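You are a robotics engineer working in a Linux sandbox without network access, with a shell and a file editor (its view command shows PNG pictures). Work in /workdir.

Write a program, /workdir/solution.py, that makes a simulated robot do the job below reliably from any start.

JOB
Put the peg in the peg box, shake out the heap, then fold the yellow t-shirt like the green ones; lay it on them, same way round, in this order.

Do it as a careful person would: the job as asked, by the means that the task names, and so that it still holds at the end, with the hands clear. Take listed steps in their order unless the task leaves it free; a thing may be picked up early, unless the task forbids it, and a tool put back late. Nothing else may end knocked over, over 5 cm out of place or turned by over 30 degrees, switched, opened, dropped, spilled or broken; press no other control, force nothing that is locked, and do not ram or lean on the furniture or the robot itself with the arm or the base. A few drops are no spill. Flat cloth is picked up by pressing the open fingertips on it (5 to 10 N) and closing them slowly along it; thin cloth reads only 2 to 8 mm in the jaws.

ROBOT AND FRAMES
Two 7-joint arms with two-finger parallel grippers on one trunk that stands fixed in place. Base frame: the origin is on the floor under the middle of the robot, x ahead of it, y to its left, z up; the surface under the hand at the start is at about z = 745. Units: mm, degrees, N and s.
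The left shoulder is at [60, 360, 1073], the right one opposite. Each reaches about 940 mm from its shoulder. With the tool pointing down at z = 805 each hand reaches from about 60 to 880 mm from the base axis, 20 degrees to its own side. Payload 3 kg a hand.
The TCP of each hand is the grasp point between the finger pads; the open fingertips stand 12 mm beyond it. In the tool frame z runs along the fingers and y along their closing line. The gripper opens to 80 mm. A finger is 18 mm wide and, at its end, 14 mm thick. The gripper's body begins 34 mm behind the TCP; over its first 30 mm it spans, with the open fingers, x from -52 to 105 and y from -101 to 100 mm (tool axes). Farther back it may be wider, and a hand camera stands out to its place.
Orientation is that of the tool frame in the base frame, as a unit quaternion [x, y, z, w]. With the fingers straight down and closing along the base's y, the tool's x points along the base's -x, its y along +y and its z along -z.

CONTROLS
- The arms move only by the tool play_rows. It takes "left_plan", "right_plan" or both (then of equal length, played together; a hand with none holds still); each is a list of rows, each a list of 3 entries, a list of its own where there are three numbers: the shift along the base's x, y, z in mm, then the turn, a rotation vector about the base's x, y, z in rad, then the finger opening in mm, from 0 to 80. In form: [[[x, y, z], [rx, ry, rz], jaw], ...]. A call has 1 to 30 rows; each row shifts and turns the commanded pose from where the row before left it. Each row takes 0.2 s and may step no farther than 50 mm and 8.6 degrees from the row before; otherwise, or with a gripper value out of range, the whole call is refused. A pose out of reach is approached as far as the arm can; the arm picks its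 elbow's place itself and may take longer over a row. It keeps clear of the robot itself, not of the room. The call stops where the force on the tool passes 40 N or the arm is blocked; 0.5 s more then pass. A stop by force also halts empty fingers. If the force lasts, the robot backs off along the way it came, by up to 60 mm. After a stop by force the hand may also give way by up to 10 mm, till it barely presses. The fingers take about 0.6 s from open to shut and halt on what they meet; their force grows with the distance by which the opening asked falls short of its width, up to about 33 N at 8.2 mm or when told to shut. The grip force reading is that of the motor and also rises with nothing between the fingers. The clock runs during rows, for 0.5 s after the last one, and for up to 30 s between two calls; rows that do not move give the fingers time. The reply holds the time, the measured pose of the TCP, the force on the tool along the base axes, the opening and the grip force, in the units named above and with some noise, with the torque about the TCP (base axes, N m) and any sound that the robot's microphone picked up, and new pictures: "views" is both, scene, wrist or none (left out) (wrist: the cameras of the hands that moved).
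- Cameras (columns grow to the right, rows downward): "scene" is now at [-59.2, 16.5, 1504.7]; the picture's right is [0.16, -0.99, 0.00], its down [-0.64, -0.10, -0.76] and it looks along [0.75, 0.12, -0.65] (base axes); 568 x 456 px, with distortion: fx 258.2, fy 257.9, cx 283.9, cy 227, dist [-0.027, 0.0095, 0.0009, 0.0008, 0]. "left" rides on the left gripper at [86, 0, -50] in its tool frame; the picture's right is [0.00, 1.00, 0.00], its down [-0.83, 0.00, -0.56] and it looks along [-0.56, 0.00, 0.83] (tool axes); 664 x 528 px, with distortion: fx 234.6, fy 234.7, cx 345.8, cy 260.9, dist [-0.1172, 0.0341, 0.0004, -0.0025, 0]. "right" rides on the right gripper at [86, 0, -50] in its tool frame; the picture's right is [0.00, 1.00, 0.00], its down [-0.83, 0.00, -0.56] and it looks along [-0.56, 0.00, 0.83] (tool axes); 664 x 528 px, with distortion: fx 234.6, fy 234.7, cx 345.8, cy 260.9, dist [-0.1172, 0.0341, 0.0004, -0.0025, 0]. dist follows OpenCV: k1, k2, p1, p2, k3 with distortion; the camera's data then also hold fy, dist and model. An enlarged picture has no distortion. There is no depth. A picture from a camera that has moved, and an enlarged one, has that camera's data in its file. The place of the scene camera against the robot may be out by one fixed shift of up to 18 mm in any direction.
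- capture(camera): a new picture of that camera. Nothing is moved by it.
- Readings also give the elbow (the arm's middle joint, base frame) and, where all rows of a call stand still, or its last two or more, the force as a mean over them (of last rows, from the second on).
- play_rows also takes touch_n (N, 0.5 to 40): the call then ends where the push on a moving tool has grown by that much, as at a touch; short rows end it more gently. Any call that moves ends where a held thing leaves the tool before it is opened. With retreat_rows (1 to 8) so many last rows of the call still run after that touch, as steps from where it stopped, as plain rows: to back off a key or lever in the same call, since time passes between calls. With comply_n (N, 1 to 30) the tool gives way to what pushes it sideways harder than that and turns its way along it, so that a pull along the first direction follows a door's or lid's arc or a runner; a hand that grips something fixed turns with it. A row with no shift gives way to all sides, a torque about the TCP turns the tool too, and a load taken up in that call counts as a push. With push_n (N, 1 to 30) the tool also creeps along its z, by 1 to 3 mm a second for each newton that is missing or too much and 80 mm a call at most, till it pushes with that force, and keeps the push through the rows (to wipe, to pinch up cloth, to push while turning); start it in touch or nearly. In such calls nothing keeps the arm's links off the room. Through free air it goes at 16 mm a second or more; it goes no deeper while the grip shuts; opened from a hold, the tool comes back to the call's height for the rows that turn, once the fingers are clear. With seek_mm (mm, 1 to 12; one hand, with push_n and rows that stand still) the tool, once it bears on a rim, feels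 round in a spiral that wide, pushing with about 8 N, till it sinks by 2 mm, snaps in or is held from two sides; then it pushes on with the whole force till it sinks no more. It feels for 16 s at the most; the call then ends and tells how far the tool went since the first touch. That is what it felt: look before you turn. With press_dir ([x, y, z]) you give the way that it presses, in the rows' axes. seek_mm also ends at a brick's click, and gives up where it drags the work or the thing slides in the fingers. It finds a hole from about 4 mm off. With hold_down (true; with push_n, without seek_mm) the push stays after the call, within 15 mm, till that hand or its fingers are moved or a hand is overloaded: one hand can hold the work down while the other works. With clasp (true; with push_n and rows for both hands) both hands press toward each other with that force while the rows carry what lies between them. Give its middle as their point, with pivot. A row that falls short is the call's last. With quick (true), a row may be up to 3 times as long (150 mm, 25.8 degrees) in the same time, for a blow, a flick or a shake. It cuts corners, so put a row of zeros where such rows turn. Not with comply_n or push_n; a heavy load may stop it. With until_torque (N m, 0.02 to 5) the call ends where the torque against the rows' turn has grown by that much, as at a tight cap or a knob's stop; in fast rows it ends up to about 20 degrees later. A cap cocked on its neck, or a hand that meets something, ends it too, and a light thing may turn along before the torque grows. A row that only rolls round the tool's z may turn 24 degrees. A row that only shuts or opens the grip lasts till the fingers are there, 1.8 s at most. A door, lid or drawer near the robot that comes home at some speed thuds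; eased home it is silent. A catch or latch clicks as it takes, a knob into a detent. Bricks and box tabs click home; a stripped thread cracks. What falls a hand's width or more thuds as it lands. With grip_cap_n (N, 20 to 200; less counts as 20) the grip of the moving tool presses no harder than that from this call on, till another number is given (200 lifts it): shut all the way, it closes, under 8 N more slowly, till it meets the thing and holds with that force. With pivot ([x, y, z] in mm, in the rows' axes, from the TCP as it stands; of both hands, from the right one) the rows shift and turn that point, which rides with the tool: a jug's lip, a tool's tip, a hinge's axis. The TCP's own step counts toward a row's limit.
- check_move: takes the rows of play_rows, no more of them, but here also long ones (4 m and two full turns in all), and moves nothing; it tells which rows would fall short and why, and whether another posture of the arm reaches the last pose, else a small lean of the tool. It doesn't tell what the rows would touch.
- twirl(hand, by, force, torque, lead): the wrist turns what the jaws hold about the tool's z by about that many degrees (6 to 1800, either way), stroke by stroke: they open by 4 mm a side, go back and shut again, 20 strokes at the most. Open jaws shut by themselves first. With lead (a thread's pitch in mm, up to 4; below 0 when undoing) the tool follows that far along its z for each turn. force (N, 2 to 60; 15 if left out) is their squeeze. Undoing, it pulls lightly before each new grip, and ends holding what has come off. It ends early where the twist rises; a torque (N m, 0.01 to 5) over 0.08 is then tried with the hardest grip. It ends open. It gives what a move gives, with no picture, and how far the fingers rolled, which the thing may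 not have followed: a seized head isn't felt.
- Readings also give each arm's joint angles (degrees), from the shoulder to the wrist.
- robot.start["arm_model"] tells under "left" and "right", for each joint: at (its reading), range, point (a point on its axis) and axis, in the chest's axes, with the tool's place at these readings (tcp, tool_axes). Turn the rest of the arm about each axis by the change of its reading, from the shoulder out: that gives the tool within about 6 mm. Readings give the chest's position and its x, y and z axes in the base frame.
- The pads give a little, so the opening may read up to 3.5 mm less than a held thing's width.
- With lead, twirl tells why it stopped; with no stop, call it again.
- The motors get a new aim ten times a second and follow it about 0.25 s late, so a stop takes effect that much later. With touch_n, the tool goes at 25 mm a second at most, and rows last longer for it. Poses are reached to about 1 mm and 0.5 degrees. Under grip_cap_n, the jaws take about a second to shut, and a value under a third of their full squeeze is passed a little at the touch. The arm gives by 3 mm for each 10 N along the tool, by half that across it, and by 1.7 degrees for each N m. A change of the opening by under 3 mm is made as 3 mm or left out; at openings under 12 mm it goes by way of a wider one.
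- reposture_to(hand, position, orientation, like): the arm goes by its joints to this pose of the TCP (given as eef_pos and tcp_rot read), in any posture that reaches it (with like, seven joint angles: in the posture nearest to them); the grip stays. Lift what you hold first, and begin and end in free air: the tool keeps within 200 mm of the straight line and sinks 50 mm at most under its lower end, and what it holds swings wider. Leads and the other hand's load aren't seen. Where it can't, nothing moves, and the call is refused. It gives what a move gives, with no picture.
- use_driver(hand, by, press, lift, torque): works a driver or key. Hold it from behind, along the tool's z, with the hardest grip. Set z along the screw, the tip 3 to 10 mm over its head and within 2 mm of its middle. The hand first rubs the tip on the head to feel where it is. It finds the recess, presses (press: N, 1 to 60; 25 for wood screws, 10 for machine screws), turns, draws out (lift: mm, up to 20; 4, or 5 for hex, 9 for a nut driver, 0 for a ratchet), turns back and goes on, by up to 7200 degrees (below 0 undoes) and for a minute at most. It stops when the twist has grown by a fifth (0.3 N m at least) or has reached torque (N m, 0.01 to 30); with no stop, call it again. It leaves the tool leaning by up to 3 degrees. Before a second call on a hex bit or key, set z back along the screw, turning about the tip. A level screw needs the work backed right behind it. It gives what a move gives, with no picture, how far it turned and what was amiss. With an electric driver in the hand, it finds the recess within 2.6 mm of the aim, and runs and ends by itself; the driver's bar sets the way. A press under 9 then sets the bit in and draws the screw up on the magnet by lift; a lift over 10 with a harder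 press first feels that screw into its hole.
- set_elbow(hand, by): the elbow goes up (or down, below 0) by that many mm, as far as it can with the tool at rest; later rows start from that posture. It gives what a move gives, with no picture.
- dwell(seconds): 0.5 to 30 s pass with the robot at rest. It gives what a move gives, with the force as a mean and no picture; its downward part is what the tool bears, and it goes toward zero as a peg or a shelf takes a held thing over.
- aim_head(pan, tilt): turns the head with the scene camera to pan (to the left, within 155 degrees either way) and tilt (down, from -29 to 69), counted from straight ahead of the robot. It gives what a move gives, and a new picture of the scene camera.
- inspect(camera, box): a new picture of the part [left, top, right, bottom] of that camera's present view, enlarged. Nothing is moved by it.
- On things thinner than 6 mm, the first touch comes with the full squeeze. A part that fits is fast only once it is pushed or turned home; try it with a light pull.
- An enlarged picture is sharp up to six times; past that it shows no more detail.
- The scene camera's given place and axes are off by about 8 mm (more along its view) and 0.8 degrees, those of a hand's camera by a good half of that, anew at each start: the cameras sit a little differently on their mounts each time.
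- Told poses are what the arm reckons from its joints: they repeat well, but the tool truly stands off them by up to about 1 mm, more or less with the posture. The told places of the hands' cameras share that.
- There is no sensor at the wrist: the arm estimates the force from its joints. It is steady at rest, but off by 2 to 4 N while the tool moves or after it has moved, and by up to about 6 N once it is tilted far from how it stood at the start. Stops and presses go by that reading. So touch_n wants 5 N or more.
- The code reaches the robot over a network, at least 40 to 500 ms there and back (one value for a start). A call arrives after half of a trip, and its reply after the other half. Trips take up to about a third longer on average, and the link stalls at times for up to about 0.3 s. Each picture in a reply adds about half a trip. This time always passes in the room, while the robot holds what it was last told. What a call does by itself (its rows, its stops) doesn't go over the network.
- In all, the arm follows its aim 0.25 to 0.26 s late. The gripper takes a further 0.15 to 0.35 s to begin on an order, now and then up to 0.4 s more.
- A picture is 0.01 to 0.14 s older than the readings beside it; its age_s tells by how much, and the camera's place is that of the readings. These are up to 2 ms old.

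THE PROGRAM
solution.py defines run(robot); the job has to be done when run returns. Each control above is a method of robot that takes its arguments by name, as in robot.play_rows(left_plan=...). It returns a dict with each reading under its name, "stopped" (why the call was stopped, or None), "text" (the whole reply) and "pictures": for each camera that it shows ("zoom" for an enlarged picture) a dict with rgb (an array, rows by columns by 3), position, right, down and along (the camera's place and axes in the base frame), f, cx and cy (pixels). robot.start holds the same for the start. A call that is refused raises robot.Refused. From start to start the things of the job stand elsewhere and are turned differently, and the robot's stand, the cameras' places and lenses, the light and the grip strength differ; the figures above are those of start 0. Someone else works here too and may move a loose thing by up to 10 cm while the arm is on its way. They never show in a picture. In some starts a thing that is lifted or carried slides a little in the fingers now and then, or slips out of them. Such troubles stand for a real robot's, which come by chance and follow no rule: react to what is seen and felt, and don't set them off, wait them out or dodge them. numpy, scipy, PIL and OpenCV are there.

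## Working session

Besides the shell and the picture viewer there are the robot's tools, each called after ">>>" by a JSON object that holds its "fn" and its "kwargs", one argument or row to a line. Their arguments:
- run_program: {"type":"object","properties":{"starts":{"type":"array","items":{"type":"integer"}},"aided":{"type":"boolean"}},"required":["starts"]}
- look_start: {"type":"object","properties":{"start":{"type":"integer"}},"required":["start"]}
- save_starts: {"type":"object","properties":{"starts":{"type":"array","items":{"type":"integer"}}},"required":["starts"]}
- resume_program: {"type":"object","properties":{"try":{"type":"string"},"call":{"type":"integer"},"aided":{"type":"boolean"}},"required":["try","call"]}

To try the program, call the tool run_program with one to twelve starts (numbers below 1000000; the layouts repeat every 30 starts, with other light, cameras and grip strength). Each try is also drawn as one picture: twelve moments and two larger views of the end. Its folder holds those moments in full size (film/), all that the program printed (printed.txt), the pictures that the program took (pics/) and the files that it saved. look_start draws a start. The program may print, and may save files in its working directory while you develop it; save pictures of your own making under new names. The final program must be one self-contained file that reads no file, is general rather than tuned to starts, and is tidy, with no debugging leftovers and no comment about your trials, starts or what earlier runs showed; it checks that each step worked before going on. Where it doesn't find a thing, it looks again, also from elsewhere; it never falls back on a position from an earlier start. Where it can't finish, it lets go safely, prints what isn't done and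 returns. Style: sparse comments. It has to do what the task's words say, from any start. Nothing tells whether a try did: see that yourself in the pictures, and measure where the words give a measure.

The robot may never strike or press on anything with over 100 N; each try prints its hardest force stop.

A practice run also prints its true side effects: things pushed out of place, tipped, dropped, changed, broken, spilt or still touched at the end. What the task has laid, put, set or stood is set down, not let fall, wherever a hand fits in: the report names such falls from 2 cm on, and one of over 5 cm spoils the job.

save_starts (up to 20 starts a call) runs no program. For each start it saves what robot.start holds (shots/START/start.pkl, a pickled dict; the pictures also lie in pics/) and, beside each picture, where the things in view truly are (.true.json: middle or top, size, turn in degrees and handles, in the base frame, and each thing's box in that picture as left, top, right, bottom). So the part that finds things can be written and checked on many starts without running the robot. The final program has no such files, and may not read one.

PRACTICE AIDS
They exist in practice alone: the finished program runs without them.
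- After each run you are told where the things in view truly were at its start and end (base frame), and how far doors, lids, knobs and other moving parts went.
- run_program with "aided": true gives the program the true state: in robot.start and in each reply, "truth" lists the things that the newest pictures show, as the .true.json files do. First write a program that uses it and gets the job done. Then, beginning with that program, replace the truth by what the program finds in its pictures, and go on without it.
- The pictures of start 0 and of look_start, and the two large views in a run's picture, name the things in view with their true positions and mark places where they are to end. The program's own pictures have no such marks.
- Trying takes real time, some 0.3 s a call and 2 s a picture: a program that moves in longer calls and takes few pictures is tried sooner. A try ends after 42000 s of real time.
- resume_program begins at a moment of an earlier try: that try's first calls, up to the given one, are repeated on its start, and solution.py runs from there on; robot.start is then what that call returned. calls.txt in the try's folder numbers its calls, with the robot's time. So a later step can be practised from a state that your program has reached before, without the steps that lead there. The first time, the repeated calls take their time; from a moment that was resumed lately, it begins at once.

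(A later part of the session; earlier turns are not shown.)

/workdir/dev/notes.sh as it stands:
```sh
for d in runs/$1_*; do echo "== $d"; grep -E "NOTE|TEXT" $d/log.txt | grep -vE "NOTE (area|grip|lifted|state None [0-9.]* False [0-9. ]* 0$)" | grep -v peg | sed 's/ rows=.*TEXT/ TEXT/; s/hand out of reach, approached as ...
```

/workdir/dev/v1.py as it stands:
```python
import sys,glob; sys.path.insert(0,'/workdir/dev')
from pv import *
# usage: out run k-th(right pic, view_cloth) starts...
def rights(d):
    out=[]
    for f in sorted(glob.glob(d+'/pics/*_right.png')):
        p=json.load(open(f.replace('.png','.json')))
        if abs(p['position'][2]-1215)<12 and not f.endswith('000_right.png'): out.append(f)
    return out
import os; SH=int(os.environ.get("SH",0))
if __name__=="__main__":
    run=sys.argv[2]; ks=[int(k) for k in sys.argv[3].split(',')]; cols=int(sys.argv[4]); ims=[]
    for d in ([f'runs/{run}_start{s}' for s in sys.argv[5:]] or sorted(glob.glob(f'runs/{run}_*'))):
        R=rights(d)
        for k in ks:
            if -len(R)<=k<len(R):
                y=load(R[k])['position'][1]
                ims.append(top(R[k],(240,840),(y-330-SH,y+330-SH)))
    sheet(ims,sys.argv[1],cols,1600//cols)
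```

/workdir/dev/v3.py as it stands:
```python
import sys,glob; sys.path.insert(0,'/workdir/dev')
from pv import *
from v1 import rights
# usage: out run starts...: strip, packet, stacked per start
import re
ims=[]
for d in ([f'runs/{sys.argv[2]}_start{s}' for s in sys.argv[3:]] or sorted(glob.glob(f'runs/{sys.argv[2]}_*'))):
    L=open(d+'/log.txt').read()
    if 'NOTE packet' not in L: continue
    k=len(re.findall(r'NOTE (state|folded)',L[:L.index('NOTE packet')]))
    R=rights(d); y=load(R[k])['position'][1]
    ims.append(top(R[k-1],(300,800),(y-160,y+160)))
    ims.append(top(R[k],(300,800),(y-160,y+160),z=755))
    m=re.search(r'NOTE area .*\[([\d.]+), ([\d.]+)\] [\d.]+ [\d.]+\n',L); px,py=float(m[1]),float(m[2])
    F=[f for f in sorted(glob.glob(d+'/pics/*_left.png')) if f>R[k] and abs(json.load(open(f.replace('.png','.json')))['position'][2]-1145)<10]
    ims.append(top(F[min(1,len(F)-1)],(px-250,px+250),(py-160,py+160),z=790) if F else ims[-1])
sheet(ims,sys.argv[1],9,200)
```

>>> {"fn": "run_program", "kwargs": {
  "starts": [209,207,208,200,206,187,181,182,183,194,205,190],
  "aided": true
}}

```text
start 209: the program ran to its end; ended at 242 s after 73 calls; force stops 0; side effects: none; picture: runs/022_start209/film.png
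truly, at the start (base frame, mm): peg middle [603.0, 392.0, 760.0], turned 109.0 degrees; peg pot top [711.0, 326.0, 758.0], turned 119.0 degrees; yellow t-shirt middle [721.0, -379.0, 777.0], its own corners (two of the hem, then the upper outer ends) [[645.0, -356.0, 746.0], [716.0, -374.0, 746.0], [733.0, -489.0, 746.0], [696.0, -288.0, 746.0]], the middle of its top edge [792.0, -430.0, 750.0], 20% lying open; small board middle [648.0, 267.0, 750.0], turned -82.0 degrees; peg box middle [713.0, 327.0, 776.0], turned 119.0 degrees; folded green t-shirt middle [401.0, 297.0, 776.0], turned -77.0 degrees; folded green t-shirt middle [411.0, 309.0, 755.0], turned -79.0 degrees; red-checked towel middle [770.0, 486.0, 771.0], its own corners [[755.0, 466.0, 746.0], [873.0, 449.0, 752.0], [746.0, 443.0, 794.0], [638.0, 454.0, 754.0]], 16% lying open
truly, at the end (base frame, mm): peg middle [717.0, 332.0, 765.0], turned 77.0 degrees; peg pot top [710.0, 329.0, 758.0], turned 118.0 degrees; yellow t-shirt middle [391.0, 301.0, 799.0], its own corners (two of the hem, then the upper outer ends) [[476.0, 335.0, 800.0], [495.0, 286.0, 796.0], [411.0, 221.0, 800.0], [397.0, 333.0, 803.0]], the middle of its top edge [491.0, 321.0, 788.0], 25% lying open; folded green t-shirt middle [401.0, 297.0, 776.0], turned -77.0 degrees; folded green t-shirt middle [411.0, 309.0, 755.0], turned -79.0 degrees; small board middle [648.0, 267.0, 750.0], turned -82.0 degrees; peg box middle [713.0, 329.0, 776.0], turned 118.0 degrees

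start 207: the program ran to its end; ended at 211 s after 60 calls; force stops 0; side effects: none; picture: runs/022_start207/film.png
truly, at the start (base frame, mm): peg middle [696.0, 324.0, 763.0], turned -65.0 degrees; peg pot top [751.0, 169.0, 759.0], turned -87.0 degrees; yellow t-shirt middle [830.0, -441.0, 777.0], its own corners (two of the hem, then the upper outer ends) [[752.0, -457.0, 746.0], [823.0, -439.0, 746.0], [893.0, -532.0, 746.0], [764.0, -373.0, 746.0]], the middle of its top edge [916.0, -451.0, 750.0], 21% lying open; folded green t-shirt middle [509.0, 277.0, 776.0], turned -85.0 degrees; folded green t-shirt middle [521.0, 284.0, 755.0], turned -88.0 degrees; peg box middle [751.0, 169.0, 777.0], turned -87.0 degrees; small board middle [749.0, 217.0, 750.0], turned -87.0 degrees
truly, at the end (base frame, mm): peg middle [752.0, 169.0, 767.0], turned -45.0 degrees; peg pot top [751.0, 169.0, 759.0], turned -87.0 degrees; yellow t-shirt middle [568.0, -125.0, 760.0], its own corners (two of the hem, then the upper outer ends) [[665.0, -98.0, 760.0], [656.0, -141.0, 757.0], [568.0, -217.0, 756.0], [551.0, -58.0, 754.0]], the middle of its top edge [664.0, -126.0, 755.0], 25% lying open; folded green t-shirt middle [509.0, 277.0, 776.0], turned -85.0 degrees; folded green t-shirt middle [521.0, 284.0, 755.0], turned -88.0 degrees; peg box middle [751.0, 169.0, 777.0], turned -87.0 degrees; small board middle [749.0, 216.0, 750.0], turned -87.0 degrees
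Not done: fold the t-shirt, lay it on the green ones (time cap again).

start 208: the program ran to its end; ended at 241 s after 63 calls; force stops 0; side effects: none; picture: runs/022_start208/film.png
truly, at the start (base frame, mm): peg middle [593.0, 355.0, 759.0], turned 93.0 degrees; peg pot top [635.0, 167.0, 759.0], turned -90.0 degrees; yellow t-shirt middle [807.0, -450.0, 777.0], its own corners (two of the hem, then the upper outer ends) [[729.0, -436.0, 746.0], [801.0, -445.0, 746.0], [832.0, -557.0, 746.0], [771.0, -362.0, 746.0]], the middle of its top edge [883.0, -491.0, 750.0], 20% lying open; peg box middle [635.0, 167.0, 777.0], turned -90.0 degrees; small board middle [635.0, 215.0, 750.0], turned -90.0 degrees; folded green t-shirt middle [398.0, 294.0, 776.0], turned -103.0 degrees; folded green t-shirt middle [408.0, 293.0, 755.0], turned -106.0 degrees
truly, at the end (base frame, mm): peg middle [635.0, 167.0, 767.0], turned 133.0 degrees; peg pot top [635.0, 167.0, 759.0], turned -90.0 degrees; yellow t-shirt middle [542.0, -162.0, 760.0], its own corners (two of the hem, then the upper outer ends) [[668.0, -100.0, 756.0], [683.0, -158.0, 759.0], [518.0, -107.0, 754.0], [517.0, -166.0, 761.0]], the middle of its top edge [562.0, -211.0, 772.0], 29% lying open; folded green t-shirt middle [398.0, 294.0, 776.0], turned -103.0 degrees; folded green t-shirt middle [408.0, 293.0, 755.0], turned -106.0 degrees; peg box middle [635.0, 167.0, 777.0], turned -90.0 degrees; small board middle [635.0, 215.0, 750.0], turned -90.0 degrees
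Not done: fold the t-shirt, lay it on the green ones (time cap again).

start 200: the program ran to its end; ended at 241 s after 78 calls; force stops 1, the hardest at 40 N; side effects: none; picture: runs/022_start200/film.png
truly, at the start (base frame, mm): peg middle [641.0, 203.0, 763.0], turned 26.0 degrees; peg pot top [644.0, 68.0, 759.0], turned -93.0 degrees; yellow t-shirt middle [771.0, -561.0, 777.0], its own corners (two of the hem, then the upper outer ends) [[692.0, -558.0, 746.0], [765.0, -557.0, 746.0], [811.0, -664.0, 746.0], [724.0, -479.0, 746.0]], the middle of its top edge [852.0, -591.0, 750.0], 21% lying open; folded green t-shirt middle [405.0, 186.0, 776.0], turned -85.0 degrees; peg box middle [644.0, 68.0, 777.0], turned -93.0 degrees; folded green t-shirt middle [417.0, 193.0, 755.0], turned -88.0 degrees; small board middle [647.0, 116.0, 750.0], turned -93.0 degrees
truly, at the end (base frame, mm): peg middle [645.0, 68.0, 767.0], turned -50.0 degrees; peg pot top [644.0, 68.0, 759.0], turned -93.0 degrees; yellow t-shirt middle [364.0, 199.0, 799.0], its own corners (two of the hem, then the upper outer ends) [[495.0, 241.0, 803.0], [494.0, 137.0, 805.0], [218.0, 174.0, 743.0], [367.0, 145.0, 793.0]], the middle of its top edge [412.0, 279.0, 820.0], 30% lying open; folded green t-shirt middle [405.0, 186.0, 776.0], turned -85.0 degrees; folded green t-shirt middle [417.0, 193.0, 755.0], turned -88.0 degrees; peg box middle [644.0, 68.0, 777.0], turned -93.0 degrees; small board middle [647.0, 116.0, 750.0], turned -93.0 degrees
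Not done: fold the t-shirt, lay it on the green ones (time cap again).

start 206: the program ran to its end; ended at 295 s after 81 calls; force stops 0; side effects: none; picture: runs/022_start206/film.png
truly, at the start (base frame, mm): peg middle [703.0, 455.0, 759.0], turned 129.0 degrees; peg pot top [753.0, 268.0, 759.0], turned -89.0 degrees; yellow t-shirt middle [814.0, -335.0, 777.0], its own corners (two of the hem, then the upper outer ends) [[736.0, -349.0, 746.0], [807.0, -333.0, 746.0], [874.0, -428.0, 746.0], [751.0, -265.0, 746.0]], the middle of its top edge [900.0, -348.0, 750.0], 20% lying open; folded green t-shirt middle [497.0, 334.0, 776.0], turned -94.0 degrees; folded green t-shirt middle [507.0, 333.0, 755.0], turned -96.0 degrees; peg box middle [753.0, 268.0, 777.0], turned -89.0 degrees
truly, at the end (base frame, mm): peg middle [749.0, 270.0, 767.0], turned 135.0 degrees; peg pot top [752.0, 269.0, 759.0], turned -89.0 degrees; yellow t-shirt middle [484.0, 341.0, 800.0], its own corners (two of the hem, then the upper outer ends) [[572.0, 358.0, 804.0], [568.0, 288.0, 804.0], [482.0, 268.0, 798.0], [500.0, 378.0, 795.0]], the middle of its top edge [574.0, 341.0, 789.0], 26% lying open; folded green t-shirt middle [497.0, 334.0, 776.0], turned -94.0 degrees; folded green t-shirt middle [507.0, 333.0, 755.0], turned -96.0 degrees; peg box middle [752.0, 269.0, 777.0], turned -89.0 degrees; small board middle [752.0, 316.0, 750.0], turned -89.0 degrees

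start 187: the program ran to its end; ended at 234 s after 70 calls; force stops 0; side effects: none; picture: runs/022_start187/film.png
truly, at the start (base frame, mm): peg middle [600.0, 425.0, 763.0], turned 110.0 degrees; peg pot top [680.0, 298.0, 759.0], turned 171.0 degrees; yellow t-shirt middle [771.0, -351.0, 777.0], its own corners (two of the hem, then the upper outer ends) [[693.0, -365.0, 746.0], [764.0, -349.0, 746.0], [831.0, -444.0, 746.0], [708.0, -281.0, 746.0]], the middle of its top edge [857.0, -364.0, 750.0], 21% lying open; folded green t-shirt middle [370.0, 338.0, 776.0], turned -90.0 degrees; folded green t-shirt middle [380.0, 340.0, 755.0], turned -93.0 degrees; small board middle [635.0, 315.0, 750.0], turned -90.0 degrees; peg box middle [680.0, 298.0, 777.0], turned 171.0 degrees
truly, at the end (base frame, mm): peg middle [677.0, 302.0, 767.0], turned 128.0 degrees; peg pot top [680.0, 298.0, 759.0], turned 172.0 degrees; yellow t-shirt middle [353.0, 338.0, 799.0], its own corners (two of the hem, then the upper outer ends) [[444.0, 371.0, 797.0], [441.0, 301.0, 797.0], [376.0, 272.0, 798.0], [377.0, 289.0, 810.0]], the middle of its top edge [463.0, 343.0, 788.0], 28% lying open; folded green t-shirt middle [370.0, 338.0, 776.0], turned -90.0 degrees; folded green t-shirt middle [380.0, 340.0, 755.0], turned -93.0 degrees; small board middle [635.0, 315.0, 750.0], turned -90.0 degrees; peg box middle [680.0, 298.0, 777.0], turned 172.0 degrees; red-checked towel middle [770.0, 536.0, 771.0], its own corners [[755.0, 516.0, 746.0], [873.0, 499.0, 752.0], [746.0, 493.0, 794.0], [638.0, 504.0, 754.0]], 16% lying open

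start 181: the program ran to its end; ended at 233 s after 71 calls; force stops 0; side effects: none; picture: runs/022_start181/film.png
truly, at the start (base frame, mm): peg middle [644.0, 435.0, 763.0], turned 93.0 degrees; peg pot top [685.0, 317.0, 759.0], turned -90.0 degrees; yellow t-shirt middle [773.0, -251.0, 777.0], its own corners (two of the hem, then the upper outer ends) [[698.0, -276.0, 746.0], [766.0, -249.0, 746.0], [847.0, -333.0, 746.0], [700.0, -191.0, 746.0]], the middle of its top edge [860.0, -250.0, 750.0], 20% lying open; folded green t-shirt middle [448.0, 397.0, 776.0], turned -97.0 degrees; peg box middle [685.0, 317.0, 777.0], turned -90.0 degrees; folded green t-shirt middle [458.0, 394.0, 755.0], turned -100.0 degrees; small board middle [685.0, 365.0, 750.0], turned -90.0 degrees
truly, at the end (base frame, mm): peg middle [684.0, 319.0, 767.0], turned 133.0 degrees; peg pot top [686.0, 317.0, 759.0], turned -90.0 degrees; yellow t-shirt middle [591.0, -70.0, 762.0], its own corners (two of the hem, then the upper outer ends) [[702.0, -13.0, 766.0], [709.0, -90.0, 764.0], [602.0, -92.0, 759.0], [625.0, -58.0, 781.0]], the middle of its top edge [645.0, -104.0, 768.0], 28% lying open; folded green t-shirt middle [448.0, 397.0, 776.0], turned -97.0 degrees; folded green t-shirt middle [458.0, 394.0, 755.0], turned -100.0 degrees; peg box middle [686.0, 317.0, 777.0], turned -90.0 degrees; small board middle [685.0, 365.0, 750.0], turned -90.0 degrees
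Not done: fold the t-shirt, lay it on the green ones (time cap again).

start 182: the program ran to its end; ended at 227 s after 62 calls; force stops 0; side effects: none; picture: runs/022_start182/film.png
truly, at the start (base frame, mm): peg middle [652.0, 407.0, 763.0], turned 66.0 degrees; peg pot top [635.0, 267.0, 759.0], turned -90.0 degrees; yellow t-shirt middle [779.0, -361.0, 777.0], its own corners (two of the hem, then the upper outer ends) [[701.0, -372.0, 746.0], [772.0, -358.0, 746.0], [837.0, -456.0, 746.0], [718.0, -289.0, 746.0]], the middle of its top edge [865.0, -377.0, 750.0], 21% lying open; peg box middle [635.0, 267.0, 777.0], turned -90.0 degrees; small board middle [635.0, 315.0, 750.0], turned -90.0 degrees; folded green t-shirt middle [370.0, 368.0, 776.0], turned -87.0 degrees; folded green t-shirt middle [381.0, 374.0, 755.0], turned -90.0 degrees
truly, at the end (base frame, mm): peg middle [636.0, 270.0, 767.0], turned 50.0 degrees; peg pot top [635.0, 267.0, 759.0], turned -90.0 degrees; yellow t-shirt middle [596.0, -58.0, 757.0], its own corners (two of the hem, then the upper outer ends) [[692.0, -42.0, 754.0], [682.0, -121.0, 759.0], [583.0, -164.0, 750.0], [595.0, -68.0, 762.0]], the middle of its top edge [706.0, -71.0, 748.0], 28% lying open; folded green t-shirt middle [370.0, 368.0, 776.0], turned -87.0 degrees; folded green t-shirt middle [381.0, 374.0, 755.0], turned -90.0 degrees; peg box middle [635.0, 267.0, 777.0], turned -90.0 degrees; small board middle [635.0, 315.0, 750.0], turned -90.0 degrees; red-checked towel middle [770.0, 536.0, 771.0], its own corners [[755.0, 516.0, 746.0], [872.0, 499.0, 752.0], [746.0, 493.0, 794.0], [638.0, 504.0, 754.0]], 16% lying open
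Not done: fold the t-shirt, lay it on the green ones (time cap again).

start 183: the program ran to its end; ended at 195 s after 62 calls; force stops 0; side effects: none; picture: runs/022_start183/film.png
truly, at the start (base frame, mm): peg middle [659.0, 342.0, 763.0], turned -34.0 degrees; peg pot top [685.0, 217.0, 759.0], turned -90.0 degrees; yellow t-shirt middle [810.0, -370.0, 777.0], its own corners (two of the hem, then the upper outer ends) [[732.0, -384.0, 746.0], [803.0, -368.0, 746.0], [870.0, -463.0, 746.0], [746.0, -300.0, 746.0]], the middle of its top edge [896.0, -383.0, 750.0], 21% lying open; folded green t-shirt middle [436.0, 304.0, 776.0], turned -97.0 degrees; peg box middle [685.0, 217.0, 777.0], turned -90.0 degrees; folded green t-shirt middle [446.0, 300.0, 755.0], turned -100.0 degrees; small board middle [685.0, 265.0, 750.0], turned -90.0 degrees
truly, at the end (base frame, mm): peg middle [688.0, 215.0, 767.0], turned -48.0 degrees; peg pot top [685.0, 217.0, 759.0], turned -90.0 degrees; yellow t-shirt middle [565.0, -129.0, 758.0], its own corners (two of the hem, then the upper outer ends) [[657.0, -90.0, 755.0], [661.0, -169.0, 756.0], [572.0, -222.0, 762.0], [581.0, -157.0, 762.0]], the middle of its top edge [637.0, -113.0, 775.0], 27% lying open; folded green t-shirt middle [436.0, 304.0, 776.0], turned -97.0 degrees; folded green t-shirt middle [446.0, 300.0, 755.0], turned -100.0 degrees; peg box middle [685.0, 217.0, 777.0], turned -90.0 degrees; small board middle [685.0, 265.0, 750.0], turned -90.0 degrees
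Not done: fold the t-shirt, lay it on the green ones (time cap again).

start 194: the program ran to its end; ended at 177 s after 61 calls; force stops 0; side effects: none; picture: runs/022_start194/film.png
truly, at the start (base frame, mm): peg middle [597.0, 519.0, 763.0], turned 123.0 degrees; peg pot top [631.0, 367.0, 759.0], turned -90.0 degrees; yellow t-shirt middle [765.0, -211.0, 777.0], its own corners (two of the hem, then the upper outer ends) [[686.0, -208.0, 746.0], [759.0, -207.0, 746.0], [804.0, -314.0, 746.0], [718.0, -129.0, 746.0]], the middle of its top edge [846.0, -242.0, 750.0], 21% lying open; peg box middle [631.0, 367.0, 777.0], turned -90.0 degrees; small board middle [631.0, 415.0, 750.0], turned -90.0 degrees; folded green t-shirt middle [393.0, 455.0, 776.0], turned -88.0 degrees; folded green t-shirt middle [403.0, 460.0, 755.0], turned -90.0 degrees
truly, at the end (base frame, mm): peg middle [626.0, 375.0, 767.0], turned 126.0 degrees; peg pot top [630.0, 368.0, 759.0], turned -89.0 degrees; yellow t-shirt middle [508.0, -47.0, 752.0], its own corners (two of the hem, then the upper outer ends) [[729.0, -32.0, 760.0], [729.0, -94.0, 767.0], [385.0, -69.0, 776.0], [423.0, -63.0, 755.0]], the middle of its top edge [313.0, -31.0, 747.0], 54% lying open; folded green t-shirt middle [393.0, 455.0, 776.0], turned -88.0 degrees; folded green t-shirt middle [403.0, 460.0, 755.0], turned -90.0 degrees; peg box middle [630.0, 368.0, 777.0], turned -89.0 degrees; small board middle [632.0, 415.0, 750.0], turned -90.0 degrees; red-checked towel middle [770.0, 636.0, 771.0], its own corners [[755.0, 616.0, 746.0], [873.0, 599.0, 752.0], [746.0, 593.0, 794.0], [638.0, 604.0, 754.0]], 16% lying open
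Not done: fold the t-shirt, lay it on the green ones (time cap again).

start 205: the program ran to its end; ended at 253 s after 69 calls; force stops 0; side effects: none; picture: runs/022_start205/film.png
truly, at the start (base frame, mm): peg middle [662.0, 220.0, 763.0], turned -169.0 degrees; peg pot top [685.0, 117.0, 759.0], turned -90.0 degrees; yellow t-shirt middle [797.0, -488.0, 777.0], its own corners (two of the hem, then the upper outer ends) [[724.0, -518.0, 746.0], [789.0, -487.0, 746.0], [876.0, -565.0, 746.0], [720.0, -433.0, 746.0]], the middle of its top edge [884.0, -482.0, 750.0], 21% lying open; peg box middle [685.0, 117.0, 777.0], turned -90.0 degrees; small board middle [685.0, 165.0, 750.0], turned -90.0 degrees; folded green t-shirt middle [455.0, 183.0, 776.0], turned -92.0 degrees; folded green t-shirt middle [465.0, 184.0, 755.0], turned -95.0 degrees; red-checked towel middle [820.0, 386.0, 771.0], its own corners [[805.0, 366.0, 746.0], [923.0, 349.0, 752.0], [796.0, 343.0, 794.0], [688.0, 354.0, 754.0]], 16% lying open
truly, at the end (base frame, mm): peg middle [685.0, 119.0, 767.0], turned 133.0 degrees; peg pot top [685.0, 117.0, 759.0], turned -90.0 degrees; yellow t-shirt middle [438.0, 178.0, 799.0], its own corners (two of the hem, then the upper outer ends) [[530.0, 202.0, 801.0], [532.0, 140.0, 796.0], [439.0, 95.0, 798.0], [452.0, 146.0, 806.0]], the middle of its top edge [547.0, 180.0, 788.0], 26% lying open; folded green t-shirt middle [455.0, 183.0, 776.0], turned -92.0 degrees; folded green t-shirt middle [465.0, 184.0, 755.0], turned -95.0 degrees; peg box middle [685.0, 117.0, 777.0], turned -90.0 degrees; small board middle [685.0, 165.0, 750.0], turned -90.0 degrees

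start 190: the program ran to its end; ended at 261 s after 70 calls; force stops 0; side effects: none; picture: runs/022_start190/film.png
truly, at the start (base frame, mm): peg middle [632.0, 413.0, 763.0], turned -156.0 degrees; peg pot top [667.0, 315.0, 759.0], turned 84.0 degrees; yellow t-shirt middle [723.0, -326.0, 777.0], its own corners (two of the hem, then the upper outer ends) [[652.0, -362.0, 746.0], [716.0, -325.0, 746.0], [808.0, -397.0, 746.0], [642.0, -277.0, 746.0]], the middle of its top edge [809.0, -313.0, 750.0], 21% lying open; folded green t-shirt middle [412.0, 355.0, 776.0], turned -82.0 degrees; folded green t-shirt middle [423.0, 365.0, 755.0], turned -85.0 degrees; peg box middle [667.0, 315.0, 777.0], turned 84.0 degrees; small board middle [661.0, 310.0, 750.0], turned -80.0 degrees
truly, at the end (base frame, mm): peg middle [664.0, 313.0, 767.0], turned 128.0 degrees; peg pot top [667.0, 309.0, 759.0], turned 85.0 degrees; yellow t-shirt middle [401.0, 354.0, 799.0], its own corners (two of the hem, then the upper outer ends) [[490.0, 393.0, 800.0], [487.0, 345.0, 797.0], [451.0, 311.0, 798.0], [424.0, 307.0, 806.0]], the middle of its top edge [496.0, 378.0, 788.0], 26% lying open; folded green t-shirt middle [412.0, 355.0, 776.0], turned -82.0 degrees; folded green t-shirt middle [423.0, 365.0, 755.0], turned -85.0 degrees; peg box middle [667.0, 309.0, 777.0], turned 85.0 degrees; small board middle [661.0, 310.0, 750.0], turned -80.0 degrees; red-checked towel middle [770.0, 536.0, 771.0], its own corners [[755.0, 516.0, 746.0], [872.0, 499.0, 752.0], [746.0, 493.0, 794.0], [638.0, 504.0, 754.0]], 16% lying open
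```

```bash
cd /workdir; sh dev/notes.sh 019; python3 dev/v3.py out/b.png 019
```

```text
== runs/019_*grep: runs/019_*/log.txt: No such file or directory
Traceback (most recent call last):
  File "/workdir/dev/v3.py", line 17, in <module>
    sheet(ims,sys.argv[1],9,200)
    ~~~~~^^^^^^^^^^^^^^^^^^^^^^^
  File "/workdir/dev/sheet.py", line 10, in sheet
    h=max(i.height for i in ims); rows=(len(ims)+cols-1)//cols
ValueError: max() iterable argument is empty
```

```bash
cd /workdir; sh dev/notes.sh 022; python3 dev/v3.py out/b.png 022
```

```text
== runs/022_start181
tune {'shut': (0.5 1) 'sweep': 0}
state tip 109768 True 8.7 1.7 0
state hem 141444 False 3.8 1.3 0
state hem 139676 False 1.7 2 1
state shoulders 140320 False 1.6 1.4 0
flat [313.3 -52.1] -180.4 2.4 [189.3 243.4]
folded [1] 0 [315.3 -55.2] 182.3 2.8 [110 107 104 100 98]
folded [1 -1] 0 [317.5 -42.2] 178.9 4.1 [95 94 94 93 92 95 93 91 95 93]
hem 35.9 387.1 398.1
packet [603.8 -57] 3.9 184.9 215.1 9 False
again
== runs/022_start182
tune {'shut': (0.25 0.5 0.75 1) 'sweep': 1}
state tip 93088 False 1.4 18 0
state shoulders 144644 False 1.3 1.1 0
flat [314.7 -74] -179.4 4.1 [230.1 225.5]
folded [1] 0 [318.3 -72.2] 182.4 4.2 [90 87 86 86 92]
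folded [1 -1] 0 [329.8 -7] 169.4 4.4 [89 87 89 89 97 87 86 90 95 97]
hem 60.9 362.1 373.1
packet [605.5 -60.6] -11.5 185.5 224 16.9 True
again
== runs/022_start183
tune {'shut': (0.5 1) 'sweep': 0}
state tip 94664 False 1.3 19.2 0
state shoulders 146740 False 1.8 2.2 0
flat [318.6 -122.8] -179.7 3.1 [249.1 239.7]
folded [1] 0 [323.4 -119.9] 181.6 3.1 [95 95 95 96 99]
folded [1 -1] 0 [327.9 -117.1] 179.3 4.4 [90 91 92 93 96 89 90 91 96 97]
hem 89.5 333.5 336.5
packet [581.8 -129.3] -1.6 188.1 171.2 31.6 True
again
== runs/022_start187
tune {'shut': (0.25 0.5 0.75 1) 'sweep': 1}
state tip 97080 False 1.1 19.2 0
state shoulders 147620 False 1.2 1.2 0
flat [315.9 -63.1] -181.9 3.7 [247.9 244.5]
folded [1] 0 [321.8 -66.5] 180.9 3.7 [100 95 94 96 93]
folded [1 -1] 0 [324 -59.7] 177.7 3.5 [91 88 89 93 90 90 89 90 91 94]
hem 56.5 366.5 367.5
packet [601.6 -74.1] -3.7 182.8 218.1 4.1 True
stacked [-2 -5.7] -0.5 190.2 220.2 1 [5 9 -4 8]
bare 0
== runs/022_start190
tune {'shut': (0.25 0.5 0.75 1) 'sweep': 1}
state tip 88108 False 1.9 16.4 0
state shoulders 143612 False 2.1 1.1 0
flat [316.2 -67.4] -180.5 2.8 [247.5 210.4]
folded [1] 0 [321.4 -72.8] 182.8 3.8 [97 96 96 95 96]
folded [1 -1] 0 [324.1 -38.8] 176.2 3.7 [91 88 89 87 87 91 88 88 91 86]
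hem 50.5 372.5 373.5
packet [605 -56.2] -3.8 178.5 214.3 3.1 True
stacked [-0.9 -5.5] -2 181.4 209 4.8 [6.9 5 -11.8 2.8]
bare 52
== runs/022_start194
tune {'shut': (0.5 1) 'sweep': 0}
state tip 95116 False 1.4 18.8 0
state shoulders 145536 False 1.8 1 0
flat [312.9 -55] -179.6 4 [229.2 245.9]
folded [1] 0 [315.4 -63.8] 184.3 4.6 [106 99 97 90 83]
folded [1 -1] 0 [318.4 -52.2] 179.3 3.4 [93 92 95 93 90 101 95 90 94 93]
#56 +4998 t=168 [do_job/fold/fold_length]  views=wrist TEXT ['stopped in row 2 (right hand): the held thing left the tool; the commanded pose is now the measured one']
packet [581.3 -51.4] -1.7 186.9 306.7 130.7 False
again
== runs/022_start200
tune {'shut': (0.5 1) 'sweep': 1}
state tip 87132 False 2 16.1 0
state shoulders 144692 False 1.4 2.7 0
flat [314.7 -276.2] -177.7 3 [224.8 241.5]
folded [1] 99.2 [306.2 -159.1] 181.5 3.6 [90 88 88 89 93]
folded [1 -1] 0 [310.1 -158] 178.7 3.3 [88 90 92 92 95 91 89 91 95 96]
hem 105.3 317.7 338.7
packet [541.2 -141.3] -11.7 187.9 212 8.5 True
#62 +5589 t=200.9 [do_job/stack/carry/pinch]  quick=True TEXT ['left : row 8 (row 8: the arm would meet the other arm; short by 14 mm and 4 degrees)']
packet [542.1 -141.7] -11.4 188.2 210.4 9.4 True
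stacked [-6.4 -10.9] -15.1 183.9 238.3 26.7 [5.4 17.9 -12.9 52.7]
bare 740
again
== runs/022_start205
tune {'shut': (0.25 0.5 0.75 1) 'sweep': 0}
state tip 85000 False 1.4 15.6 0
state shoulders 142080 False 1.5 1.4 0
flat [317.5 -216.8] -181.6 2.3 [243 238.6]
folded [1] 74 [324.1 -140.9] 180.7 2 [96 93 94 93 96]
folded [1 -1] 0 [325.7 -137.1] 178.5 2.3 [89 87 89 89 92 86 88 86 90 93]
hem 105.9 317.1 316.1
packet [551.8 -146.9] -3.2 179.7 212.2 2 True
stacked [3.2 -5.7] -1.8 184.9 220.1 1.6 [8 2 -3 7]
bare 0
== runs/022_start206
tune {'shut': (0.25 0.5 0.75 1) 'sweep': 1}
state tip 92732 False 1.5 18 0
state shoulders 145112 False 1.7 1 0
flat [350.4 -71.2] -179.5 2.8 [240 244.5]
folded [1] 0 [353.4 -67.4] 182.6 3.1 [86 87 85 81 81]
folded [1 -1] 0 [355.8 -72.8] 179.7 3.8 [90 92 91 90 92 93 91 90 94 93]
hem 87.9 335.1 344.1
packet [601.5 -75.4] -1.6 184 218.7 2.9 True
#60 +6212 t=232 [do_job/stack/carry/pinch]   TEXT ['stopped in row 5 (left hand): the held thing left the tool; the commanded pose is now the measured one']
packet [610.3 -75.5] -3.5 184.3 219.3 3.1 True
#67 +6449 t=255.4 [do_job/stack/carry/pinch]   TEXT ['stopped in row 5 (left hand): the held thing left the tool; the commanded pose is now the measured one']
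packet [612.1 -74.2] -4.2 184.4 213.4 3.2 True
stacked [-4.2 -6.9] -1 190.5 203.3 4.6 [1.8 15.3 -12.8 1.9]
bare 324
== runs/022_start207
tune {'shut': (0.5 1) 'sweep': 1}
state tip 94564 False 1.2 18.4 0
state shoulders 145552 False 1.4 1.1 0
flat [352.2 -159.7] -182.3 4.2 [221.6 245.2]
folded [1] 37 [353.5 -121.4] 180.3 4.1 [98 95 92 93 95]
folded [1 -1] 0 [357.7 -119.3] 178.3 4.3 [91 88 86 88 87 88 88 89 89 84]
hem 120 303 316
packet [580.2 -122.9] -2.4 174.9 179 26.3 True
again
== runs/022_start208
tune {'shut': (0.25 0.5 0.75 1) 'sweep': 0}
state tip 95328 False 1.8 18.3 0
state shoulders 143568 False 1.6 1.7 0
flat [316.7 -167.8] -179.9 3.8 [218.8 214]
folded [1] 29.2 [318.5 -138.1] 181.5 3.9 [107 106 101 100 98]
folded [1 -1] 0 [327.4 -114] 176.9 2.9 [92 94 92 90 90 88 88 88 93 92]
hem 98.5 324.5 352.5
packet [569 -155.3] 9.6 183.2 222.1 16.4 False
again
== runs/022_start209
tune {'shut': (0.5 1) 'sweep': 1}
state tip 93584 False 2.1 17.3 0
state shoulders 144780 False 1.2 0.8 0
flat [323.1 -119.1] -181.3 4.3 [220.9 244.1]
folded [1] 0 [326.8 -122.8] 181.8 5.3 [101 97 99 94 87]
folded [1 -1] 0 [328.7 -84.7] 174 4.9 [92 89 92 89 86 92 91 90 91 88]
hem 93 330 337
packet [569.1 -112.1] -6.4 178.8 215.1 3.7 True
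stacked [-7.1 -0.1] -4 183.5 210.2 4.1 [-0.8 15.2 -7.5 0.2]
bare 0
```

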